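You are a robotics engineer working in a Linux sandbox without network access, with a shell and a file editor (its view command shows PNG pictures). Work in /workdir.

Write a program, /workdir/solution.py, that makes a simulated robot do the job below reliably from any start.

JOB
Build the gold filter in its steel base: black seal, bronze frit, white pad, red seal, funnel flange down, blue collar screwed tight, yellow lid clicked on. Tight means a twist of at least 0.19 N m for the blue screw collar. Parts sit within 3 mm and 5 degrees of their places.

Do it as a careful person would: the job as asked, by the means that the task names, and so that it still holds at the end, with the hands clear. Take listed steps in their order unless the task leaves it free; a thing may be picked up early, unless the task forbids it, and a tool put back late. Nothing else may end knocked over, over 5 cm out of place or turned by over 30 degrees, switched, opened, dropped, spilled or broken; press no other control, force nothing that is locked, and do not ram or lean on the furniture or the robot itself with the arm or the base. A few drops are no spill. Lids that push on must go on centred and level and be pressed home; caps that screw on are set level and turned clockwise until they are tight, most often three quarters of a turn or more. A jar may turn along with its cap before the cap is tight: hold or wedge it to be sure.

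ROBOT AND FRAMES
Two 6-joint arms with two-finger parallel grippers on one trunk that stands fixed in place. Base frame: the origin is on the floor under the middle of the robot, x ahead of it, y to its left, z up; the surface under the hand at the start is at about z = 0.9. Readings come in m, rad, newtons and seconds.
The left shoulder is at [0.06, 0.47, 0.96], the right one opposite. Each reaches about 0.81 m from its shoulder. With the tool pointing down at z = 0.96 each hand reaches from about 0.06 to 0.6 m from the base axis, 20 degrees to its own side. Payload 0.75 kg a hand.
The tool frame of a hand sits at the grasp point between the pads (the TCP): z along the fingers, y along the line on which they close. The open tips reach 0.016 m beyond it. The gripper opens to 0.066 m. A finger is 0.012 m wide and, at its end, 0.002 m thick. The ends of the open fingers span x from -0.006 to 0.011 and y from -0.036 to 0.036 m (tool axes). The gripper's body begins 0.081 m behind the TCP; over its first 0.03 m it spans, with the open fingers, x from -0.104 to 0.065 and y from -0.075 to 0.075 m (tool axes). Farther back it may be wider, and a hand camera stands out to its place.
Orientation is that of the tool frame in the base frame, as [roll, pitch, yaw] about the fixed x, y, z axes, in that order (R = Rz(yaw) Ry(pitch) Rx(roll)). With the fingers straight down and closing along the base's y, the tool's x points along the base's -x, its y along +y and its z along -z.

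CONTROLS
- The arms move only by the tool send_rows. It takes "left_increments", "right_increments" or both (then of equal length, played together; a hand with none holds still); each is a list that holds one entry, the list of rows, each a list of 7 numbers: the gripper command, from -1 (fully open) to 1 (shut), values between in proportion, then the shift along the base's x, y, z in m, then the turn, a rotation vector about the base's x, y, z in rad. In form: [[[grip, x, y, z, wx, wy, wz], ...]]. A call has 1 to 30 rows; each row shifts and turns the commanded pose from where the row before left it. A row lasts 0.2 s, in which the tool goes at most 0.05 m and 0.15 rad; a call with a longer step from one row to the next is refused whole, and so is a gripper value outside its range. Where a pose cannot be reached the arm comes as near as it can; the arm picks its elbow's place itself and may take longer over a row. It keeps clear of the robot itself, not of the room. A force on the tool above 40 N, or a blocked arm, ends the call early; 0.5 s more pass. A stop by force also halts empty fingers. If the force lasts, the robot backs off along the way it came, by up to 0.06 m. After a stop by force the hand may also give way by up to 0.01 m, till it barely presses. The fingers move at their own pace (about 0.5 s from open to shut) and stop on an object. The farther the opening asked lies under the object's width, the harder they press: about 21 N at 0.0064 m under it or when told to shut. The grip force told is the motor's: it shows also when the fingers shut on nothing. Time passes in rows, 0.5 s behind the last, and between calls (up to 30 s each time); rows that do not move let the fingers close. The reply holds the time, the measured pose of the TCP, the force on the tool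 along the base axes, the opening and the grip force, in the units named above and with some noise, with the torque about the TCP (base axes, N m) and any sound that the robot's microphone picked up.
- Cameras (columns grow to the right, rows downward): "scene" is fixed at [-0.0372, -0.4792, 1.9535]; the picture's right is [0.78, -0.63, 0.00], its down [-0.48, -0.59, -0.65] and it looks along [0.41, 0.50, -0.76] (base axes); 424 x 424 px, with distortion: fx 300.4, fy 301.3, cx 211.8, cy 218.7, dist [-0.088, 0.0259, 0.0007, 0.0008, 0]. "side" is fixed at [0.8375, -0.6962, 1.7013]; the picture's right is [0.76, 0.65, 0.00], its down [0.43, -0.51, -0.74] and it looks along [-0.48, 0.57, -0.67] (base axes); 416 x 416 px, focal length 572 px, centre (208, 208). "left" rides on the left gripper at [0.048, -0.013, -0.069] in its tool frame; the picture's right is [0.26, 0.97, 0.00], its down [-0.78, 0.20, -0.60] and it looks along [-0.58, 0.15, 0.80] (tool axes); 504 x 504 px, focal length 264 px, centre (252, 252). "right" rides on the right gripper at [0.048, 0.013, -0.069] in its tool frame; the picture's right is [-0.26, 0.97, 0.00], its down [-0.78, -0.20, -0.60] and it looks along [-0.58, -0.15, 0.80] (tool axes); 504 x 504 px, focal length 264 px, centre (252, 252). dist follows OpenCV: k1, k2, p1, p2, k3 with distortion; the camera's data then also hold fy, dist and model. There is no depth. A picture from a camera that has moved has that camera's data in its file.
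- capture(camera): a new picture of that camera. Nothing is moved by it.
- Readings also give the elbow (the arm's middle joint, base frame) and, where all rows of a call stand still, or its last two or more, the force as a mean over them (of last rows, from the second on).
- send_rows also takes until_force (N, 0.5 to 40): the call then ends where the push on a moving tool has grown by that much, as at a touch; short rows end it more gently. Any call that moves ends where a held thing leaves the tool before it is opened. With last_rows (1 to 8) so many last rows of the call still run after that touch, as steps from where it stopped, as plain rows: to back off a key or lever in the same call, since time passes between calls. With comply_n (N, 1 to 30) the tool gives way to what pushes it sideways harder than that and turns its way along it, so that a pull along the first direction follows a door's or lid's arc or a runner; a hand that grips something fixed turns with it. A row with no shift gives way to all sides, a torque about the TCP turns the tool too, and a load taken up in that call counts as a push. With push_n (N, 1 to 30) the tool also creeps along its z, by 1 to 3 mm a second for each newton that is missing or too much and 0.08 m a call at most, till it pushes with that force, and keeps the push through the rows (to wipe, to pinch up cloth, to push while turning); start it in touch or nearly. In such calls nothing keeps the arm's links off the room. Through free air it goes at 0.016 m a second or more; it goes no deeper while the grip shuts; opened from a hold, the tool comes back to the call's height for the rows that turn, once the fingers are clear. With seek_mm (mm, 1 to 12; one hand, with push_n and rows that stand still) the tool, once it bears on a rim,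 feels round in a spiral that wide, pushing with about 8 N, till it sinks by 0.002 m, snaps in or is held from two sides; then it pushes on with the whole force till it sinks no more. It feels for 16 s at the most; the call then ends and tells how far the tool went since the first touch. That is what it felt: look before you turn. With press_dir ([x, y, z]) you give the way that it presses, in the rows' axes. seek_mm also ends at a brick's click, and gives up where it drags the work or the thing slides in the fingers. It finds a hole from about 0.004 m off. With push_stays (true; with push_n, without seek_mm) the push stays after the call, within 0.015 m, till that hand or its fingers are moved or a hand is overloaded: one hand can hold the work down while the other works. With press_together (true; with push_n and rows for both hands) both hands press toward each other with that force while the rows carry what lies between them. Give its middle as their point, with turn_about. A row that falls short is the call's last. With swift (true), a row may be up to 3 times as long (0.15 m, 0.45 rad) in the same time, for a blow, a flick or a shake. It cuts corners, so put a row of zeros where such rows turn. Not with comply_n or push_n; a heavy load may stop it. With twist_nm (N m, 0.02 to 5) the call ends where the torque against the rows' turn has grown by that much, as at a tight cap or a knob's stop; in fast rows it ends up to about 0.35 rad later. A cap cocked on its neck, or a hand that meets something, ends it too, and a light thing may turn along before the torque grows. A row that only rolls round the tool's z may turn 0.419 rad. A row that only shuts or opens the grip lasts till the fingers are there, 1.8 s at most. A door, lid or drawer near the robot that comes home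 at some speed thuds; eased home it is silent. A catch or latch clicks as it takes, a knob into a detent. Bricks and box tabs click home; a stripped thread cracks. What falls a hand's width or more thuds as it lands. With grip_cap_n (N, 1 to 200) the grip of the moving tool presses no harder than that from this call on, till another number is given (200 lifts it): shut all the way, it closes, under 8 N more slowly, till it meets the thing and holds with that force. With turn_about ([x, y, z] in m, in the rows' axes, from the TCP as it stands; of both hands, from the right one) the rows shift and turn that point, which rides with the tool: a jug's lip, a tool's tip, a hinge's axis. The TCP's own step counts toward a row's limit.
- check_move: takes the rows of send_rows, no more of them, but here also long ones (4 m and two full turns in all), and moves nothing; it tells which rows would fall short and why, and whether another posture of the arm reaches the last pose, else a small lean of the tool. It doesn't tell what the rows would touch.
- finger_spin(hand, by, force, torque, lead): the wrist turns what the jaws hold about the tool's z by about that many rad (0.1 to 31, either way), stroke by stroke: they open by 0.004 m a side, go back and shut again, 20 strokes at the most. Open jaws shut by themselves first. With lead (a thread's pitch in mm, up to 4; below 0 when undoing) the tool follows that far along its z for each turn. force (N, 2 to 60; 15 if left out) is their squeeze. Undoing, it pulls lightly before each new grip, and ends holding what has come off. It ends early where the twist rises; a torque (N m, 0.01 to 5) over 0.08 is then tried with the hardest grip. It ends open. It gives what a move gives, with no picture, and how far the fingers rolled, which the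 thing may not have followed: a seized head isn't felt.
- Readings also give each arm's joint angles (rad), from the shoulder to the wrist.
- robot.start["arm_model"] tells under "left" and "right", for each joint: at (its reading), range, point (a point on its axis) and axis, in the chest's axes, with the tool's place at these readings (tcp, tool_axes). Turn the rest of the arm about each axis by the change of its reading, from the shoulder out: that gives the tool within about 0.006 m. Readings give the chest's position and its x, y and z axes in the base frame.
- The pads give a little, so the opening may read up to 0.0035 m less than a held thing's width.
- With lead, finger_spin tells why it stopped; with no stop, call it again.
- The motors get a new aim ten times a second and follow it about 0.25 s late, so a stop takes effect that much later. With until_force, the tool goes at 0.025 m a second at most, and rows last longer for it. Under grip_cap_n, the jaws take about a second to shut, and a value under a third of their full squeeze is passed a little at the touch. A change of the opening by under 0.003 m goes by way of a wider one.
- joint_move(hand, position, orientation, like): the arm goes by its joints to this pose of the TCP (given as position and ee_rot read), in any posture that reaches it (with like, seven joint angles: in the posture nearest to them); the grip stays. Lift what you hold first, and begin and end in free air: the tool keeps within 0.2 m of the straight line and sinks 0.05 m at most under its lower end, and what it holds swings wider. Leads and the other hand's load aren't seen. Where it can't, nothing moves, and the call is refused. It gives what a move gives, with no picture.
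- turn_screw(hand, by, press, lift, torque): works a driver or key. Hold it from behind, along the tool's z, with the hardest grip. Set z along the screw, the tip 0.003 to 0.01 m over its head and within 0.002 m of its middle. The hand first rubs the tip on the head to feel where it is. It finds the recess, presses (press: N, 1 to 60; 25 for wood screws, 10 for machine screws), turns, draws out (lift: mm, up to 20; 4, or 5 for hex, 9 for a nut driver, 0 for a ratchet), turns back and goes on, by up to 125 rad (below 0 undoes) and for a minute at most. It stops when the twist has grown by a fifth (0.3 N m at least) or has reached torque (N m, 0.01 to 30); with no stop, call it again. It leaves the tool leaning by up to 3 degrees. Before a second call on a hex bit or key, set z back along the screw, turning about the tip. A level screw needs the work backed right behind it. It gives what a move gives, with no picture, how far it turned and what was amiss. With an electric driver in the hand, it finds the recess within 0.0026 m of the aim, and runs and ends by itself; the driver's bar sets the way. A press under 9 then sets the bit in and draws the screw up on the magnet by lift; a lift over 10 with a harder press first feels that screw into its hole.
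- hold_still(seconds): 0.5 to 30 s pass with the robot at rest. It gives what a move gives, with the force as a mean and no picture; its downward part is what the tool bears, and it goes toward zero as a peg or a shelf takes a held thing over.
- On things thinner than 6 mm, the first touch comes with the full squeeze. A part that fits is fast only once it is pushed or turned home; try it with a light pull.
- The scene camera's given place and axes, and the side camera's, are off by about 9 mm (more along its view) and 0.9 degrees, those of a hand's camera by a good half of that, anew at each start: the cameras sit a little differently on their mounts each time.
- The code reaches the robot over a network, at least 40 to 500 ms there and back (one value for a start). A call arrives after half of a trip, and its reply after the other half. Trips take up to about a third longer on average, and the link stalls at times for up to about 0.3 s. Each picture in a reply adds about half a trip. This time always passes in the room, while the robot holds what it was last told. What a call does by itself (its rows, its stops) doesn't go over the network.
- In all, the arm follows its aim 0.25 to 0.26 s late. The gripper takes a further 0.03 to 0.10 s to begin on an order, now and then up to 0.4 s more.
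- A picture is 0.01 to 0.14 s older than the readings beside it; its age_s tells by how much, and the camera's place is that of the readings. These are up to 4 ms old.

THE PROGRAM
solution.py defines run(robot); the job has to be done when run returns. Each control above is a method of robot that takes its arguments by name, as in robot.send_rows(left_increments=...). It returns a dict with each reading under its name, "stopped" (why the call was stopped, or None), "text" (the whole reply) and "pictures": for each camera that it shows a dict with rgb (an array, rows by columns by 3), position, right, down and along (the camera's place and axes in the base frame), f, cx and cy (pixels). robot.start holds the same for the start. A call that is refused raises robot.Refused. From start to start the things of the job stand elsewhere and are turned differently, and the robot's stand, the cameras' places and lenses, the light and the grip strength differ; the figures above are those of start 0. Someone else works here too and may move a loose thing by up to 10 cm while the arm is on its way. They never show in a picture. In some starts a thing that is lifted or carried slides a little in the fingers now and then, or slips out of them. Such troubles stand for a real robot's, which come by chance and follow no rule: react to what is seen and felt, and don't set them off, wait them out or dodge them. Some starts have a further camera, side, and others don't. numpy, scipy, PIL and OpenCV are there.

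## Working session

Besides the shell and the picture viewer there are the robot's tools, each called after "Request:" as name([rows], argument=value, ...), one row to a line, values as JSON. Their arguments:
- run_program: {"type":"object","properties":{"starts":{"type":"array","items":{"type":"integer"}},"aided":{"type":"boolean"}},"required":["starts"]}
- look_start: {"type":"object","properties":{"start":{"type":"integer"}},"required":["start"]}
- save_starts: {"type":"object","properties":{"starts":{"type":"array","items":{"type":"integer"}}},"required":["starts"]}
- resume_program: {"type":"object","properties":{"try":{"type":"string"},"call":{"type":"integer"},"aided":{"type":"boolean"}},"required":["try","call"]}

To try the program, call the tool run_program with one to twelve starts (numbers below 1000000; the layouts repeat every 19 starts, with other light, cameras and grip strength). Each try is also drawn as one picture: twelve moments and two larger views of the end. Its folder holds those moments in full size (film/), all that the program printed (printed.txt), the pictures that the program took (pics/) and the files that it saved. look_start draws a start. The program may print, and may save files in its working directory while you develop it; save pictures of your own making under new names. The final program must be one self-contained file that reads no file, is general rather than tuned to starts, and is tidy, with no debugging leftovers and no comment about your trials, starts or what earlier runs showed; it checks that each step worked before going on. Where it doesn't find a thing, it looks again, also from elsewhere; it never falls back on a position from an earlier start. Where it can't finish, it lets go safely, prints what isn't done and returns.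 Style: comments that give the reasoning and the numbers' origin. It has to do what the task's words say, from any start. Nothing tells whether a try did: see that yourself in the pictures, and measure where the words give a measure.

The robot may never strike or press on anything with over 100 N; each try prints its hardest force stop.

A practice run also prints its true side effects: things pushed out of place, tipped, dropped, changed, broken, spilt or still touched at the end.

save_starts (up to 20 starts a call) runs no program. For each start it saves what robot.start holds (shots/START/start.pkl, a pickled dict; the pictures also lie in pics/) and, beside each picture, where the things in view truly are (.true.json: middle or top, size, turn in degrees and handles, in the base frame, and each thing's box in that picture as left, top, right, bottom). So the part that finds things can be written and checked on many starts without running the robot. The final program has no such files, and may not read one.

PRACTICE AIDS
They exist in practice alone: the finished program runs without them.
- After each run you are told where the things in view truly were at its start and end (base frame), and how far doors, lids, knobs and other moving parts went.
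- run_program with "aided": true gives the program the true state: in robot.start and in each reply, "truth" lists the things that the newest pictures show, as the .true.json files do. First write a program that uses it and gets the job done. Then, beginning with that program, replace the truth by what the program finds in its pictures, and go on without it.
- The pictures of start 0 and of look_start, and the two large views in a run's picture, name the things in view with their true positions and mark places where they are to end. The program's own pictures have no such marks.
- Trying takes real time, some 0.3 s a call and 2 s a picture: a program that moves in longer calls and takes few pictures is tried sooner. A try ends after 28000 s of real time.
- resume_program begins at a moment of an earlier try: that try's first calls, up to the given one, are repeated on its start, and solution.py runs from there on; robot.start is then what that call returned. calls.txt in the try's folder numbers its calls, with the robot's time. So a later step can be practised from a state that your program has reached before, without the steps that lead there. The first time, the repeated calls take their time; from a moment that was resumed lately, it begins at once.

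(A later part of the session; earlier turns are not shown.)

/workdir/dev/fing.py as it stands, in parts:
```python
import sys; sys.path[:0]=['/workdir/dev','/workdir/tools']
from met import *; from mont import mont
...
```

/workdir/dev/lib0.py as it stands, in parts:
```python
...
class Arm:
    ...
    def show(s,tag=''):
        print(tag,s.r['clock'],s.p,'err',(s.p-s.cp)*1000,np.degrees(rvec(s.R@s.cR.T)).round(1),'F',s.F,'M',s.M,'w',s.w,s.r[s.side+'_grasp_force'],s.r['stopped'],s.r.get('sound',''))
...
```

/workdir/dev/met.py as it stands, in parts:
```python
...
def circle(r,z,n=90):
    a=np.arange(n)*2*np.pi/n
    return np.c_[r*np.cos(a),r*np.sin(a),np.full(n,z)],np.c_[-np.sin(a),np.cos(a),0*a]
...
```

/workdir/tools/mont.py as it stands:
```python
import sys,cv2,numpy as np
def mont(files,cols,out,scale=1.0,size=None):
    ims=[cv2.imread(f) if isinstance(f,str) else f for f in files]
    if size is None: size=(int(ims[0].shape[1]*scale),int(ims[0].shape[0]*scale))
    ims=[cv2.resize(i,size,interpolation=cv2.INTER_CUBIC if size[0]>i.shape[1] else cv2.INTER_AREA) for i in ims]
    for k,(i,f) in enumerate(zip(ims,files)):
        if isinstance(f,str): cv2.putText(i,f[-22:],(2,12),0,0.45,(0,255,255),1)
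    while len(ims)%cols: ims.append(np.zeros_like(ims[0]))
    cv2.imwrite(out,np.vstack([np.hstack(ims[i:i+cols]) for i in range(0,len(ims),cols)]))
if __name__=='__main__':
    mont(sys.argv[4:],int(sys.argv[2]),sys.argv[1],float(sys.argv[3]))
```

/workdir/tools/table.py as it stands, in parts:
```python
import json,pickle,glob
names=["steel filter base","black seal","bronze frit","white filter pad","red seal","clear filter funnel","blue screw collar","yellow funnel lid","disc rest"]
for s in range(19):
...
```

```bash
mkdir -p /workdir/src && cd /workdir/src && cat > a_head.py <<'E'
"""Assemble the gold filter in its steel base with two soft-jointed arms.

The joint readings put the hand millimetres and degrees from where it is, and the discs
have under a millimetre of play in the well. So all is steered by the hand cameras: every
part is a body of revolution whose outline is fitted to the picture, and one Kalman filter
turns these fits into the places of the parts and the errors of the joints.
"""
import cv2
import numpy as np
from scipy.spatial.transform import Rotation

MM = 0.001
DEG = np.pi / 180
BENCH = 0.9                      # height of the bench, from the task's description
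UP = np.array([0.0, 0.0, 1.0])


class Trouble(Exception):
    """A step failed in a way that trying again does not mend."""


def rot(vector):
    return cv2.Rodrigues(np.asarray(vector, float))[0]


def rotvec(R):
    return Rotation.from_matrix(R).as_rotvec()


def unit(v):
    return v / np.linalg.norm(v, axis=-1, keepdims=True)


def flat(v):
    """Length of the level part of a vector."""
    return float(np.hypot(v[0], v[1]))


def swing(a, b):
    """Rotation vector of the shortest turn from direction a to direction b."""
    cross = np.cross(a, b)
    sine = np.linalg.norm(cross)
    return cross * (np.arctan2(sine, a @ b) / max(sine, 1e-12))


def angle(a, b):
    return float(np.linalg.norm(swing(a, b)))


def tool_axes(heading, tilt):
    """Fingers down, then tilted about their closing line to point along the heading."""
    return rot(UP * heading) @ rot([0, -tilt, 0]) @ np.diag([-1.0, 1.0, -1.0])

E
cat > b_shapes.py <<'E'

# ---------------------------------------------------------------- the parts

NEAR, FAR, ALL = 1, -1, 0        # which half of a circle, seen from the camera
OUTLINE, HOLE, CREASE = 1, -1, 0  # the part lies inside an edge, outside it, or on both sides


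class Shape:
    """A body of revolution, given in mm from the middle of its underside.

    rings: circular edges (radius, height, half, kind); walls: upright outlines (radius, from, to);
    solids: hollow cylinders that hide things (bore, radius, from, to); face: a circle on its top side.
    Colours are (lightness, red - green, yellow - blue) in log units, less those of the bench:
    colour holds their lower and upper bounds on the face, tint the way in which the part
    stands out from whatever is behind it.
    """

    def __init__(self, radius, height, rings, walls, solids, face, colour, tint):
        self.radius, self.height = radius * MM, height * MM
        self.rings = [(r * MM, z * MM, half, kind) for r, z, half, kind in rings]
        self.walls = np.array(walls, float) * MM
        self.solids = np.array(solids, float) * MM
        self.face = np.array(face, float) * MM
        self.colour = np.array(colour, float)
        self.tint = tint


def disc(height, bore, colour, tint):
    rings = [(18.5, height, FAR, OUTLINE), (18.5, 0, NEAR, OUTLINE)]
    if bore:
        rings += [(bore, height, NEAR, HOLE), (bore, 0, FAR, HOLE)]
    return Shape(18.5, height, rings, [], [(bore, 18.5, 0, height)], (16 if bore else 12, height), colour, tint)


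# Outer sizes are those of the parts; the inner edges were measured in close views from several sides.
SHAPES = {
    "black seal": disc(3, 13.5, [(-2.0, -0.5), (-0.25, 0.12), (-0.5, 0.05)], (-1.2, 0, 0)),
    "bronze frit": disc(4, 0, [(-1.2, 0.1), (0.1, 0.5), (0.15, 1.0)], (-0.2, 0.7, 0.7)),
    "white pad": disc(2, 0, [(0.0, 1.0), (-0.2, 0.05), (-0.4, -0.03)], (2.0, 0, 0)),
    "red seal": disc(3, 13.5, [(-1.2, 0.2), (0.4, 1.5), (-0.1, 0.9)], (0, 1.4, 0)),
    "base": Shape(50, 60,
                  [(50, 23.3, FAR, CREASE), (50, 23.3, NEAR, CREASE), (50, 2, NEAR, CREASE), (23.6, 60, ALL, CREASE),
                   (19.3, 58.5, FAR, CREASE), (19.3, 45, FAR, CREASE), (3.9, 45, ALL, CREASE)],
                  [(50, 3, 22), (23.4, 30, 43)],
                  [(0, 50, 0, 23.3), (0, 23.4, 0, 45), (19.3, 23.6, 45, 60)],
                  (42, 24), [(-0.8, 0.7), (-0.2, 0.05), (-0.45, -0.06)], None),
    "funnel": Shape(22.5, 60,
                    [(20.1, 60, FAR, OUTLINE), (20.1, 60, NEAR, CREASE), (17, 60, ALL, CREASE),
                     (22.5, 7.9, FAR, OUTLINE), (22.5, 4.4, NEAR, OUTLINE),
                     (14.6, 8.5, NEAR, HOLE), (14.6, 4, FAR, HOLE)],
                    [(20.1, 25, 57)], [(0, 20.1, 4, 60)],
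                    (18.5, 8), [(-0.5, 0.4), (-0.2, 0.04), (-0.45, -0.06)], (0, -3, -8)),
    "collar": Shape(28.5, 20,
                    [(27.7, 20, FAR, OUTLINE), (20, 20, NEAR, HOLE), (20, 20, FAR, CREASE),
                     (28.2, 2, NEAR, OUTLINE), (24.5, 2, FAR, HOLE)],
                    [(28.4, 3, 16)], [(24.5, 28.2, 2, 17), (20, 27.7, 16.4, 20)],
                    (24, 20), [(-1.6, 0.1), (-0.7, 0.0), (-1.8, -0.55)], (0, 0, -1.0)),
    "lid": Shape(23.5, 12,
                 [(23.1, 12, FAR, OUTLINE), (23.1, 12, NEAR, CREASE), (23.3, 1, NEAR, OUTLINE)],
                 [(23.3, 2, 9)], [(0, 23.3, 1, 12)],
                 (14, 12), [(-0.7, 0.4), (-0.1, 0.3), (0.45, 1.8)], (0, 0, 1.0)),
}
DISCS = ("black seal", "bronze frit", "white pad", "red seal")
PEDESTAL = 15 * MM               # the discs lie on posts of this height

E
cat > c_vision.py <<'E'

# ---------------------------------------------------------------- pictures

FEATURES = np.array([[1 / 3, 1, 0.5], [1 / 3, -1, 0.5], [1 / 3, 0, -1]], np.float32)
WAYS = 16                        # edge directions told apart in the coarse search


def log_colour(rgb):
    # The 8 keeps the grain of dark pixels from passing for colour.
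    return np.log(np.maximum(rgb, 0) + 8) @ FEATURES


class Picture:
    """One picture of a hand camera, with the joints and the opening at which it was taken."""

    def __init__(self, data, joints, opening):
        self.joints, self.opening = joints, opening
        self.f = data["f"]
        self.centre = np.array([data["cx"], data["cy"]]) - 0.5
        self.rgb = cv2.GaussianBlur(data["rgb"].astype(np.float32), (0, 0), 0.7)
        self.size = self.rgb.shape[0]
        self.colour = log_colour(cv2.GaussianBlur(self.rgb, (0, 0), 0.8))
        self.slope = [cv2.Sobel(self.colour, -1, *d) / 8 for d in ((1, 0), (0, 1))]
        steps = self.contrast(self.rgb[:, 2:] - self.rgb[:, :-2]) / 2
        self.grain = max(float(np.median(steps)), 0.3)
        self.free = np.ones((self.size, self.size), np.uint8)
        self.eye, self.axes = np.zeros(3), np.eye(3)
        self.maps = {}

    @staticmethod
    def contrast(step):
        # Colour counts more than lightness: it has less grain, and shadows do not change it.
        return np.linalg.norm((step @ FEATURES) * np.float32([1, 1.2, 1.5]), axis=-1)

    def project(self, points):
        local = (points - self.eye) @ self.axes
        return local[..., :2] / np.maximum(local[..., 2:], 1e-3) * self.f + self.centre

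    def rays(self, pixels):
        xy = (np.asarray(pixels, float) - self.centre) / self.f
        return unit(np.concatenate([xy, np.ones_like(xy[..., :1])], -1) @ self.axes.T)

    def shows(self, pixels):
        """Which pixels lie in the picture and clear of the fingers."""
        inside = (pixels.min(-1) > 3) & (pixels.max(-1) < self.size - 4)
        at = np.clip(pixels, 0, self.size - 1).round().astype(int)
        return inside & (self.free[at[..., 1], at[..., 0]] > 0)

    def colour_at(self, pixels):
        at = np.clip(pixels, 0, self.size - 1).round().astype(int)
        return self.colour[at[..., 1], at[..., 0]]

    def nearest_edges(self, pixels, normals, reach, signs=None, tint=None):
        """For each point, how far along its normal the likeliest edge lies, and whether there is one."""
        t = np.arange(-np.ceil(reach) - 1, np.ceil(reach) + 1.1, 0.5)
        across = (pixels[:, None] + normals[:, None] * t[:, None]).astype(np.float32)
        along = (normals[:, None, ::-1] * [-1, 1]).astype(np.float32)
        profile = sum(cv2.remap(self.rgb, across + k * along, None, cv2.INTER_CUBIC,
                                borderMode=cv2.BORDER_REPLICATE) for k in (-1.5, -0.5, 0.5, 1.5)) / 4
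        slope = self.contrast(profile[:, 2:] - profile[:, :-2])
        before, here, after = slope[:, :-2], slope[:, 1:-1], slope[:, 2:]
        peak = (here >= before) & (here > after) & (here > 2 * self.grain) & (abs(t[2:-2]) <= reach)
        if tint is not None:
            tinted = log_colour(profile) @ np.float32(tint)
            peak &= (tinted[:, :-4] - tinted[:, 4:]) * signs[:, None] >= 0
        merit = peak * np.minimum(here, 15) * np.exp(-(t[2:-2] / reach) ** 2)
        best = (np.arange(len(pixels)), merit.argmax(1))
        bend = np.minimum(before - 2 * here + after, -1e-6)[best]
        offset = t[2:-2][best[1]] + 0.25 * (before - after)[best] / bend
        found = merit[best] > 0
        return np.where(found, offset, 0), found

    def edge_map(self, way, tint):
        """Between -1 and 1: how much each pixel is an edge facing this way. Clutter averages to 0."""
        key = (way if tint else way % (WAYS // 2), tint)
        if key not in self.maps:
            c, s = np.cos(2 * np.pi * way / WAYS).item(), np.sin(2 * np.pi * way / WAYS).item()
            du, dv = self.slope
            if tint:
                strength = -((du * c + dv * s) @ np.float32(tint)) / 0.12
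            else:
                weight = np.float32([1, 4, 4])
                strength = (np.sqrt((du * c + dv * s) ** 2 @ weight) - np.sqrt((dv * c - du * s) ** 2 @ weight)) / 0.035
            self.maps[key] = np.pad(np.clip(strength, -1, 1) * self.free, self.size // 4)
        return self.maps[key]


def covered(points, eye, solids, margin):
    """Which points the hollow cylinders, grown by the margin, hide from the eye (all in their frame)."""
    ray = points - eye
    rise = np.where(abs(ray[:, 2]) < 1e-9, 1e-9, ray[:, 2])
    closest = -(ray[:, :2] @ eye[:2]) / np.maximum((ray[:, :2] ** 2).sum(1), 1e-12)
    hidden = np.zeros(len(points), bool)

    def radius(t):
        return np.linalg.norm(eye[:2] + ray[:, :2] * t[:, None], axis=1)

    for bore, outer, low, high in solids:
        a, b = (low - margin - eye[2]) / rise, (high + margin - eye[2]) / rise
        enter, leave = np.maximum(np.minimum(a, b), 0), np.minimum(np.maximum(a, b), 1)
        hidden |= ((enter < leave) & (radius(np.clip(closest, enter, leave)) < outer + margin)
                   & (np.maximum(radius(enter), radius(leave)) > (bore - margin if bore else -1)))
    return hidden


class Outline:
    """The edge points of a shape at a pose that the picture should show.

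    change holds how far each moves along its normal, in pixels, for a shift of the shape
    and for a tilt about its own x and y. others are the (shape, place, axes) that may hide it.
    """

    def __init__(self, picture, shape, place, axes, others=(), spacing=3.0):
        eye = (picture.eye - place) @ axes
        facing = np.arctan2(eye[1], eye[0])
        per_metre = picture.f / np.linalg.norm(eye) / spacing
        parts = []
        for r, z, half, kind in shape.rings:
            side = np.arccos(min(r / max(flat(eye), 1e-6), 1))
            first, span = {NEAR: (-side, 2 * side), FAR: (side, 2 * (np.pi - side)), ALL: (0, 2 * np.pi)}[half]
            count = int(min(r * span * per_metre, 10 * span))
            parts.append((facing + first + span * (np.arange(count) + 0.5) / max(count, 1), r, z, 0, kind))
        for r, low, high in shape.walls:
            side = np.arccos(min(r / max(flat(eye), 1e-6), 1))
            count = int(min((high - low) * per_metre * np.sin(side) * flat(eye) / np.linalg.norm(eye), 20))
            for turn in (-side, side):
                parts.append((np.full(count, facing + turn), r, np.linspace(low, high, count), 1, OUTLINE))
        table = np.vstack([np.stack(np.broadcast_arrays(*part, k), 1) for k, part in enumerate(parts)])
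        turn, r, z, upright, kind, group = table.T
        outward = np.stack([np.cos(turn), np.sin(turn), 0 * turn], 1)
        local = outward * r[:, None] + UP * z[:, None]
        tangent = np.where(upright[:, None] > 0, UP, np.cross(UP, outward)) @ axes.T
        arms = local @ axes.T
        points = place + arms

        # The plane through the eye and the edge gives the edge's normal in the picture.
        plane = np.cross(points - picture.eye, tangent)
        plane *= np.where((plane * (outward @ axes.T)).sum(1) < 0, -1, 1)[:, None]
        plane /= np.maximum(np.linalg.norm(plane @ picture.axes[:, :2], axis=1), 1e-12)[:, None]
        depth = (points - picture.eye) @ picture.axes[:, 2]
        shift = plane * (picture.f / np.maximum(depth, 1e-3))[:, None]
        pixels = picture.project(points)

        keep = depth > 0.02
        if shape is not SHAPES["funnel"]:
            keep &= ~covered(local, eye, shape.solids, -0.3 * MM)
        self.whole = int(keep.sum())
        keep &= picture.shows(pixels)
        for other, at, turned in others:
            keep &= ~covered((points - at) @ turned, (picture.eye - at) @ turned, other.solids, 0.5 * MM)
        self.pixels = pixels[keep]
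        self.normals = (plane @ picture.axes[:, :2])[keep]
        self.change = np.hstack([shift, np.cross(arms, shift) @ axes[:, :2]])[keep]
        self.signs = kind[keep] * (shape.tint is not None)
        self.groups = group[keep].astype(int)


def search(picture, shape, place, axes, across, along, others=()):
    """Slide the outline over the picture (across, in pixels) and along the line of sight (in m).

    Returns the best mean edge strength and the place that gave it.
    """
    middle = axes[:, 2] * shape.height / 2
    sight = place + middle - picture.eye
    distance = np.linalg.norm(sight)
    step = distance ** 2 / (picture.f * max(shape.radius, shape.height / 2))   # one pixel of size
    steps = int(along / step + 0.5)
    w, pad = int(np.ceil(across)), picture.size // 4
    best = (-1.0, place)
    for k in range(-steps, steps + 1):
        scale = 1 + k * step / distance
        line = Outline(picture, shape, picture.eye + sight * scale - middle, axes, others)
        if len(line.pixels) < 12:
            continue
        ways = np.round(np.arctan2(line.normals[:, 1], line.normals[:, 0]) / (2 * np.pi) * WAYS).astype(int)
        total = np.zeros((2 * w + 1, 2 * w + 1), np.float32)
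        for (u, v), way, sign in zip(line.pixels.round().astype(int) + pad, ways, line.signs):
            way = (way + (WAYS // 2 if sign < 0 else 0)) % WAYS
            total += picture.edge_map(way, shape.tint if sign else None)[v - w:v + w + 1, u - w:u + w + 1]
        v, u = np.unravel_index(total.argmax(), total.shape)
        score = total[v, u] / len(line.pixels)
        if score > best[0]:
            ray = picture.rays(picture.project(place + middle) + (u - w, v - w))
            best = (float(score), picture.eye + ray * distance * scale - middle)
    return best


def tilted(axes, tilt):
    return axes @ rot([tilt[0], tilt[1], 0])


def robust_step(change, offsets, prior, pull, scale):
    """Least squares with a prior, in which stray edges lose their say (Cauchy weights)."""
    step = np.zeros(change.shape[1])
    for _ in range(4):
        weight = 1 / (1 + ((offsets - change @ step) / scale) ** 2) / max(scale, 0.6) ** 2
        information = change.T @ (change * weight[:, None]) + prior
        step = np.linalg.solve(information, change.T @ (weight * offsets) - prior @ pull)
    return step, information


class Fit:
    """Refines a pose on the picture's edges, from a start near it and under a prior about (place, axes).

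    Gives the correction (shift, tilt), its covariance, the share of the outline that is in view,
    and the support: the share of that which lies on an edge.
    """

    def __init__(self, picture, shape, place, axes, covariance, start, others=()):
        self.correction, self.covariance = np.array(start, float), covariance
        self.support = self.in_view = 0.0
        # Blur and shading move each edge as a whole by some 0.3 pixels: that is estimated along.
        edges = len(shape.rings) + 2 * len(shape.walls)
        prior = np.eye(5 + edges) / 0.3 ** 2
        prior[:5, :5] = np.linalg.inv(covariance)
        for reach in (3.5, 3, 2, 2, 1.5):
            self.place, self.axes = place + self.correction[:3], tilted(axes, self.correction[3:])
            line = Outline(picture, shape, self.place, self.axes, others)
            if len(line.pixels) < 12:
                return
            offsets, found = picture.nearest_edges(line.pixels, line.normals, reach, line.signs, shape.tint)
            change = np.hstack([line.change, np.eye(edges)[line.groups]])
            step, information = robust_step(change[found], offsets[found], prior,
                                            np.r_[self.correction, np.zeros(edges)], reach / 3)
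            self.correction += step[:5]
        self.place, self.axes = place + self.correction[:3], tilted(axes, self.correction[3:])
        self.covariance = np.linalg.inv(information)[:5, :5]
        self.in_view = len(found) / line.whole
        self.support = float(np.mean(found & (abs(offsets - line.change @ step[:5]) < 0.9)))
        self.surprise = float(np.sqrt(self.correction @ prior[:5, :5] @ self.correction))


def face_colour(picture, shape, place, axes, others=()):
    """The median colour of a shape's top side, or None if too little of it is in view."""
    turn = np.linspace(0, 2 * np.pi, 40, endpoint=False)
    points = place + np.stack([np.cos(turn), np.sin(turn), 0 * turn], 1) @ axes.T * shape.face[0] + axes[:, 2] * shape.face[1]
    pixels = picture.project(points)
    keep = picture.shows(pixels)
    for other, at, turned in others:
        keep &= ~covered((points - at) @ turned, (picture.eye - at) @ turned, other.solids, 0.5 * MM)
    return np.median(picture.colour_at(pixels[keep]), 0) if keep.sum() >= 8 else None


def bench_colour(picture):
    """The bench is the largest yellowish area in a view from above."""
    colours = picture.colour[::4, ::4][picture.free[::4, ::4] > 0]
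    colours = colours[(colours[:, 0] > np.percentile(colours[:, 0], 35))]
    colours = colours[colours[:, 2] < np.median(colours[:, 2]) + 0.45]
    return np.median(colours[colours[:, 2] > np.percentile(colours[:, 2], 90) - 0.08], 0)


def in_range(colour, shape):
    return np.all((colour > shape.colour[:, 0]) & (colour < shape.colour[:, 1]), -1)


def on_bench(place):
    # The bench's strip in front of the hood; the hood's own coloured caps lie beyond it.
    return 0.18 < place[0] < 0.66 and abs(place[1]) < 0.5


def candidates(picture, shape, level, depth_doubt):
    """Places anywhere in the picture, at this level, where a shape's outline and colour show: best first."""
    bench = bench_colour(picture)
    coloured = in_range(picture.colour - bench, shape) * picture.free
    tile = 36
    found = []
    for v in range(tile // 2, picture.size, tile):
        for u in range(tile // 2, picture.size, tile):
            ray = picture.rays((u, v))
            if ray[2] > -0.4:
                continue
            distance = (level + shape.height / 2 - picture.eye[2]) / ray[2]
            place = picture.eye + ray * distance - UP * shape.height / 2
            size = shape.radius * picture.f / distance
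            w = int(size) + tile // 2
            if not on_bench(place) or coloured[max(v - w, 0):v + w, max(u - w, 0):u + w].sum() < 0.4 * size ** 2:
                continue
            score, place = search(picture, shape, place, np.eye(3), tile // 2 + 1, depth_doubt * distance)
            if score > 0.25:
                score, place = search(picture, shape, place, np.eye(3), 3, 0.04 * distance)
                colour = face_colour(picture, shape, place, np.eye(3))
                if colour is not None and in_range(colour - bench, shape):
                    found.append((score, place))
    return sorted(found, key=lambda item: -item[0])


# ---------------------------------------------------------------- the fingers in the picture

def finger_points(corners, side, opening):
    """Points of one finger (mm; y counts from its inner face) in the tool frame."""
    points = np.array(corners, float) * MM
    points[:, 1] = side * (points[:, 1] + opening / 2)
    return points


# Corners of a finger in the tool frame, fitted to its edges at six openings.
TIP_NEAR, TIP_OUTER, TIP_FAR = (8.4, 0, 16), (8.4, 1.7, 16), (-1.4, 0, 15.7)
ROOT_FAR, ROOT_OUTER = (-14.25, 3.55, -20), (15.5, 17.75, -20)
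FINGER_HULL = [TIP_NEAR, TIP_OUTER, TIP_FAR, (-1.4, 2, 16), ROOT_OUTER, (17, 0, -20),
               (-30, 6, -62), (-30, 38, -62), (26, 40, -55), (26, 0, -55)]


def mask_fingers(picture, mount):
    """Marks the pixels that the fingers may cover."""
    picture.eye, picture.axes = mount
    for side in (1, -1):
        hull = cv2.convexHull(picture.project(finger_points(FINGER_HULL, side, picture.opening)).round().astype(np.int32))
        cv2.fillConvexPoly(picture.free, hull, 0)
    picture.free = cv2.erode(picture.free, np.ones((7, 7), np.uint8))


def fit_mount(pictures, eye, axes):
    """The camera's true place and axes in the tool frame, from the fingers' edges in its pictures."""
    moved = np.zeros(6)
    prior = np.diag(np.repeat([1 / (4 * MM), 1 / (0.3 * DEG)], 3) ** 2)    # the mount's scatter
    for reach in (20, 20, 15, 15, 10, 10, 8, 6, 4, 4, 3, 2, 2, 1.5):
        changes, offsets = [], []
        for picture in pictures:
            picture.eye, picture.axes = eye + moved[:3], rot(moved[3:]) @ axes
            for side in (1, -1):
                for a, b, count in ((TIP_NEAR, TIP_FAR, 8), (TIP_FAR, ROOT_FAR, 30), (TIP_OUTER, ROOT_OUTER, 30)):
                    a, b = finger_points([a, b], side, picture.opening)
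                    rays = np.linspace(a, b, count + 2)[1:-1] - picture.eye
                    plane = np.cross(rays, b - a)
                    plane /= np.linalg.norm(plane @ picture.axes[:, :2], axis=1)[:, None]
                    shift = plane * (picture.f / (rays @ picture.axes[:, 2]))[:, None]
                    offset, found = picture.nearest_edges(picture.project(rays + picture.eye),
                                                          plane @ picture.axes[:, :2], reach,
                                                          np.full(count, np.sign(plane[0] @ (a - finger_points(
                                                              [(2, 6, -10)], side, picture.opening)[0]))), (-1, 0, 0))
                    changes.append(-np.hstack([shift, np.cross(rays, shift)])[found])
                    offsets.append(offset[found])
        moved += robust_step(np.vstack(changes), np.concatenate(offsets), prior, moved, reach / 3)[0]
    return eye + moved[:3], rot(moved[3:]) @ axes

E
cat > ../dev/load.py <<'E'
import sys,glob,pickle,json,time
sys.path[:0]=['/workdir/dev','/workdir/tools']
for _f in sorted(glob.glob('/workdir/src/[a-y]_*.py')): exec(compile(open(_f).read(),_f,'exec'))
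from mont import mont
np.set_printoptions(precision=4,suppress=True,linewidth=200)
def rpy(a): return Rotation.from_euler('xyz',a).as_matrix()
def draw(rgb,pts,box=None,size=500,mask=None,text=''):
    pts=[p for p in pts if len(p)]
    if box is None:
        allp=np.vstack(pts); lo=allp.min(0)-10; hi=allp.max(0)+10; w=max(hi-lo); c=(lo+hi)/2
    else: c=np.array(box[:2]); w=box[2]
    k=size/w; M=np.array([[k,0,size/2-k*c[0]],[0,k,size/2-k*c[1]]])
    im=np.ascontiguousarray(rgb[:,:,::-1]).astype(np.uint8)
    if mask is not None: im[mask==0,1]=im[mask==0,1]//2+40
    im=cv2.warpAffine(im,M,(size,size),flags=cv2.INTER_CUBIC)
    C=[(0,0,255),(0,255,0),(255,0,255),(255,255,0),(0,255,255),(255,0,0),(0,128,255),(255,255,255)]
    for j,p in enumerate(pts):
        for u in p: cv2.circle(im,tuple((np.round((u*k+M[:,2])*8)).astype(int).tolist()),8,C[j%len(C)],-1,cv2.LINE_AA,3)
    cv2.putText(im,text,(3,14),0,.45,(0,0,0),3); cv2.putText(im,text,(3,14),0,.45,(0,255,255),1)
    return im
TN={"base":"steel filter base","black seal":"black seal","bronze frit":"bronze frit","white pad":"white filter pad","red seal":"red seal","funnel":"clear filter funnel","collar":"blue screw collar","lid":"yellow funnel lid"}
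def layout(s):
    T={}
    for f in glob.glob(f'/workdir/shots/{s%19}/pics/*.true.json'):
        for t in json.load(open(f))['things']: T[t['name']]=t
    o={}
    for k,n in TN.items():
        if n not in T: continue
        t=T[n]; c=np.array(t['centre']); c[2]=t['foot_top_z'][0]
        if k=='base': y=np.radians(t['yaw']); c[:2]-=0.011*np.array([-np.sin(y),np.cos(y)])
        o[k]=c
    return o
E
cd ..; cat > /tmp/t1.py <<'E'
exec(open('/workdir/dev/load.py').read())
J6=[0,1,3,4,5,6]; ims=[]
for s in range(19,29):
    log=pickle.load(open(f'runs/008_start{s}/log.pkl','rb')); st=log[0]['start']
    for side in ('left','right'):
        d=st['pictures'][side]; R=rpy(st[side+'_ee_rot']); p=np.array(st[side+'_position'])
        eye=R.T@(d['position']-p); ax=Rotation.from_matrix(R.T@np.c_[d['right'],d['down'],d['along']]).as_matrix()
        P=[Picture(d,None,st[side+'_gripper_width'])]+[Picture(e['pic'],None,e['r'][side+'_gripper_width']) for e in log if e['kind']=='pic' and e['side']==side]
        t=time.time(); ms=[fit_mount([q],eye,ax) for q in P]+[fit_mount(P,eye,ax)]
        G=np.array([.0035,0,.013]); g=[m[1].T@(G-m[0])*1000 for m in ms]
        print(s,side,((ms[-1][0]-eye)*1000).round(1),np.degrees(rotvec(ms[-1][1]@ax.T)).round(2),[np.abs(x-g[-1]).max().round(2) for x in g[:3]],[round(q.grain,2) for q in P],round(time.time()-t,2))
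        if s in(19,20,21):
            mask_fingers(P[1],ms[-1]); ims.append(draw(P[1].rgb,[],box=(252,252,504),size=400,mask=P[1].free))
mont(ims,3,'view/a.png')
E
python /tmp/t1.py
```

```text
19 left [  5.3   0.8 -14.1] [ 0.41  0.48 -0.32] [np.float64(0.08), np.float64(0.05), np.float64(0.03)] [0.82, 0.83, 0.82] 0.14
19 right [0.5 7.6 4.9] [-0.02 -0.34 -0.12] [np.float64(0.08), np.float64(0.03), np.float64(18.33)] [1.5, 1.54, 1.48] 0.14
20 left [-4.6 -0.  -7.8] [ 0.    0.72 -2.08] [np.float64(13.15), np.float64(2.66), np.float64(1.15)] [0.82, 0.84, 0.74] 0.14
20 right [ 4.1 -1.6 -4.4] [ 0.23  0.15 -0.28] [np.float64(0.1), np.float64(0.07), np.float64(0.2)] [0.96, 0.92, 0.87] 0.14
21 left [-6.1 -4.1  1.9] [-0.08  0.02 -0.46] [np.float64(15.32), np.float64(2.73), np.float64(0.37)] [1.18, 1.16, 1.14] 0.14
21 right [-4.8  5.2 -0.7] [ 0.16  0.27 -0.13] [np.float64(0.01), np.float64(0.03), np.float64(4.16)] [0.64, 0.61, 0.62] 0.14
22 left [-0.5 -1.7  1.8] [ 0.12 -0.23 -0.17] [np.float64(0.0), np.float64(0.01), np.float64(0.01)] [0.68, 0.69, 0.63] 0.14
22 right [ 0.4 -1.2 -0.6] [-0.38 -0.38  0.22] [np.float64(0.05), np.float64(0.05), np.float64(0.18)] [0.75, 0.75, 0.64] 0.14
23 left [-2.  -0.8 -0.4] [ 0.19  0.27 -2.01] [np.float64(10.29), np.float64(10.28), np.float64(3.38)] [1.17, 1.21, 1.18] 0.14
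23 right [ 5.7  2.3 -6.9] [0.43 0.11 0.03] [np.float64(0.06), np.float64(0.02), np.float64(0.05)] [1.19, 1.19, 1.18] 0.14
24 left [ 2.7  1.  -2.3] [ 0.21 -0.06  1.25] [np.float64(6.94), np.float64(6.97), np.float64(0.12)] [0.62, 0.59, 0.59] 0.14
24 right [-2.8  0.  -7.7] [-0.15  0.08  0.2 ] [np.float64(12.55), np.float64(8.54), np.float64(1.84)] [0.77, 0.81, 0.73] 0.14
25 left [ 3.6 -0.7  0.8] [ 0.02 -0.14 -0.06] [np.float64(0.01), np.float64(0.01), np.float64(0.02)] [0.76, 0.78, 0.73] 0.14
25 right [ 6.9 -0.6 -3.1] [ 0.39  0.45 -0.17] [np.float64(0.04), np.float64(0.01), np.float64(0.09)] [1.01, 1.04, 0.99] 0.14
26 left [-6.1  1.4  3.2] [-0.06 -0.09  0.01] [np.float64(0.02), np.float64(0.02), np.float64(0.04)] [0.93, 0.94, 0.93] 0.14
26 right [-4.2  2.7  4.8] [-0.2   0.72  0.33] [np.float64(0.04), np.float64(0.02), np.float64(0.01)] [1.42, 1.41, 1.42] 0.14
27 left [ 6.  -0.9 -8.2] [-0.32  0.33 -0.5 ] [np.float64(0.04), np.float64(0.03), np.float64(7.75)] [0.67, 0.67, 0.66] 0.14
27 right [ 1.8 -1.1 -3.2] [-0.23  0.41  0.42] [np.float64(0.03), np.float64(0.04), np.float64(0.1)] [0.89, 0.91, 0.85] 0.14
28 left [ 7.2 -0.5 -9.1] [ 0.62  0.3  -0.37] [np.float64(0.05), np.float64(0.05), np.float64(19.41)] [0.66, 0.66, 0.64] 0.14
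28 right [-3.3  0.1 -5.1] [-0.3   0.19  0.42] [np.float64(0.06), np.float64(0.07), np.float64(0.22)] [1.12, 1.07, 1.05] 0.14
```

View /workdir/view/a.png

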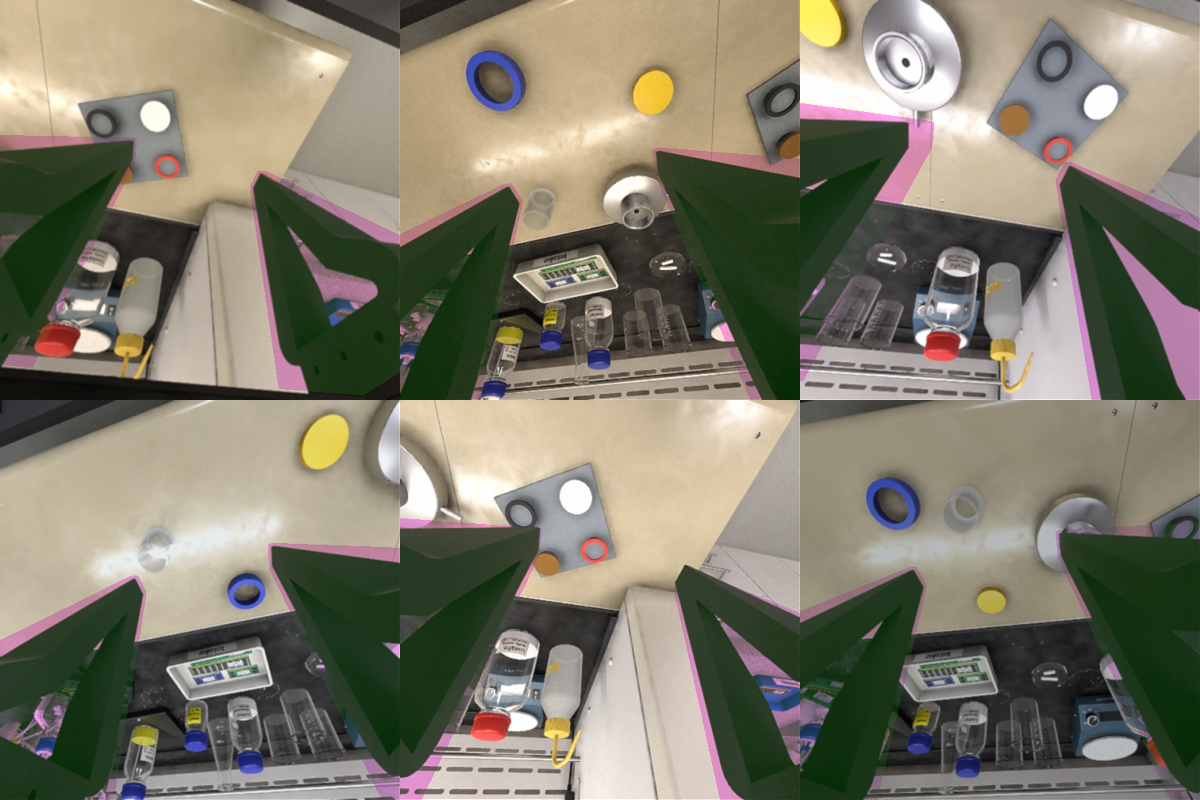

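```bash
cd /workdir; python - <<'E'
s=open('src/c_vision.py').read()
i=s.index('def fit_mount')
s=s[:i]+'''def fit_mount(pictures, eye, axes):
    """The camera's true place and axes in the tool frame, from the edges of the open fingers in its pictures."""
    picture = pictures[0]
    points, lines = [], []
    for side in (1, -1):
        inside = finger_points([(2, 6, -10)], side, picture.opening)[0]
        for a, b, count in ((TIP_NEAR, TIP_FAR, 8), (TIP_FAR, ROOT_FAR, 24), (TIP_OUTER, ROOT_OUTER, 24)):
            a, b = finger_points([a, b], side, picture.opening)
            points += list(np.linspace(a, b, count + 2)[1:-1])
            lines += [(b - a) * np.sign(np.cross(a - eye, b - a) @ (a - inside))] * count
    points = np.array(points)

    def edges(moved):
        picture.eye, picture.axes = eye + moved[:3], rot(moved[3:]) @ axes
        rays = points - picture.eye
        plane = np.cross(rays, lines)
        plane /= np.linalg.norm(plane @ picture.axes[:, :2], axis=1)[:, None]
        shift = plane * (picture.f / (rays @ picture.axes[:, 2]))[:, None]
        return picture.project(points), plane @ picture.axes[:, :2], -np.hstack([shift, np.cross(rays, shift)])

    # Try every offset up to 18 mm for the one that has dark fingers inside the edges and light outside.
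    normals = edges(np.zeros(6))[1]
    grid = np.mgrid[-18:18.1:1.5, -18:18.1:1.5, -18:18.1:1.5].reshape(3, -1).T * MM
    pixels = picture.project(points - grid[:, None])
    score = sum(np.clip(p.colour_at(pixels + 4 * normals)[..., 0] - p.colour_at(pixels - 4 * normals)[..., 0], -1, 1).sum(1)
                for p in pictures)
    moved = np.r_[grid[score.argmax()], 0, 0, 0]
    prior = np.diag(np.repeat([1 / (5 * MM), 1 / (0.35 * DEG)], 3) ** 2)    # the mount's scatter
    for reach in (7, 6, 4, 3, 2, 2, 1.5):
        pixels, normals, change = edges(moved)
        offsets, found = map(np.concatenate, zip(*(
            p.nearest_edges(pixels, normals, reach, np.ones(len(pixels)), (-1, 0, 0)) for p in pictures)))
        moved += robust_step(np.tile(change, (len(pictures), 1))[found], offsets[found], prior, moved, reach / 3)[0]
    return eye + moved[:3], rot(moved[3:]) @ axes

'''
open('src/c_vision.py','w').write(s)
E
sed -i 's/\[np.abs(x-g\[-1\]).max().round(2) for x in g\[:3\]\]/np.abs(np.array(g[:3])-g[-1]).max(1).round(2)/' /tmp/t1.py; python /tmp/t1.py
```

```text
19 left [  5.3   0.8 -14.1] [ 0.41  0.46 -0.32] [0.07 0.05 0.03] [0.82, 0.83, 0.82] 0.61
19 right [0.5 7.6 4.9] [-0.03 -0.35 -0.12] [0.08 0.03 2.84] [1.5, 1.54, 1.48] 0.52
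20 left [-7.5  6.   5.1] [-0.01  0.28 -0.74] [0.03 0.03 0.12] [0.82, 0.84, 0.74] 0.51
20 right [ 4.1 -1.6 -4.3] [ 0.24  0.15 -0.27] [0.1  0.07 0.21] [0.96, 0.92, 0.87] 0.52
21 left [-6.5 -3.3 -1.9] [0.04 0.03 0.2 ] [0.02 0.02 0.01] [1.18, 1.16, 1.14] 0.54
21 right [-4.8  5.2 -0.7] [ 0.14  0.28 -0.13] [0.03 0.02 6.58] [0.64, 0.61, 0.62] 0.52
22 left [-0.5 -1.7  1.8] [ 0.14 -0.22 -0.16] [0.01 0.01 7.34] [0.68, 0.69, 0.63] 0.52
22 right [ 0.5 -1.2 -0.5] [-0.37 -0.4   0.21] [0.04 0.04 0.13] [0.75, 0.75, 0.64] 0.57
23 left [-4.4  5.2  9.5] [ 0.45 -0.03 -0.39] [0.02 0.01 0.02] [1.17, 1.21, 1.18] 0.54
23 right [ 5.7  2.3 -6.9] [0.44 0.12 0.03] [0.05 0.02 0.06] [1.19, 1.19, 1.18] 0.55
24 left [ 4.3 -3.8 -8.8] [-0.16 -0.01 -0.12] [0.02 0.04 6.2 ] [0.62, 0.59, 0.59] 0.52
24 right [-8.1 -5.2  5.9] [-0.07  0.09  0.44] [0.02 0.01 0.06] [0.77, 0.81, 0.73] 0.57
25 left [ 3.6 -0.7  0.8] [ 0.01 -0.14 -0.06] [0.   0.01 0.02] [0.76, 0.78, 0.73] 0.55
25 right [ 6.9 -0.7 -3. ] [ 0.37  0.45 -0.19] [0.03 0.01 0.08] [1.01, 1.04, 0.99] 0.54
26 left [-6.1  1.4  3.2] [-0.07 -0.1   0.01] [0.01 0.02 0.04] [0.93, 0.94, 0.93] 0.59
26 right [-4.2  2.7  4.8] [-0.22  0.72  0.32] [0.03 0.02 0.01] [1.42, 1.41, 1.42] 0.6
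27 left [ 6.  -0.8 -8.2] [-0.3   0.33 -0.49] [0.04 0.02 0.04] [0.67, 0.67, 0.66] 0.6
27 right [ 1.8 -1.2 -3.2] [-0.24  0.42  0.41] [0.03 0.04 0.07] [0.89, 0.91, 0.85] 0.63
28 left [ 7.2 -0.5 -9.1] [ 0.64  0.32 -0.36] [0.05 0.05 0.03] [0.66, 0.66, 0.64] 0.63
28 right [-3.3  0.1 -5.1] [-0.29  0.2   0.42] [0.06 0.07 7.96] [1.12, 1.07, 1.05] 0.63
```

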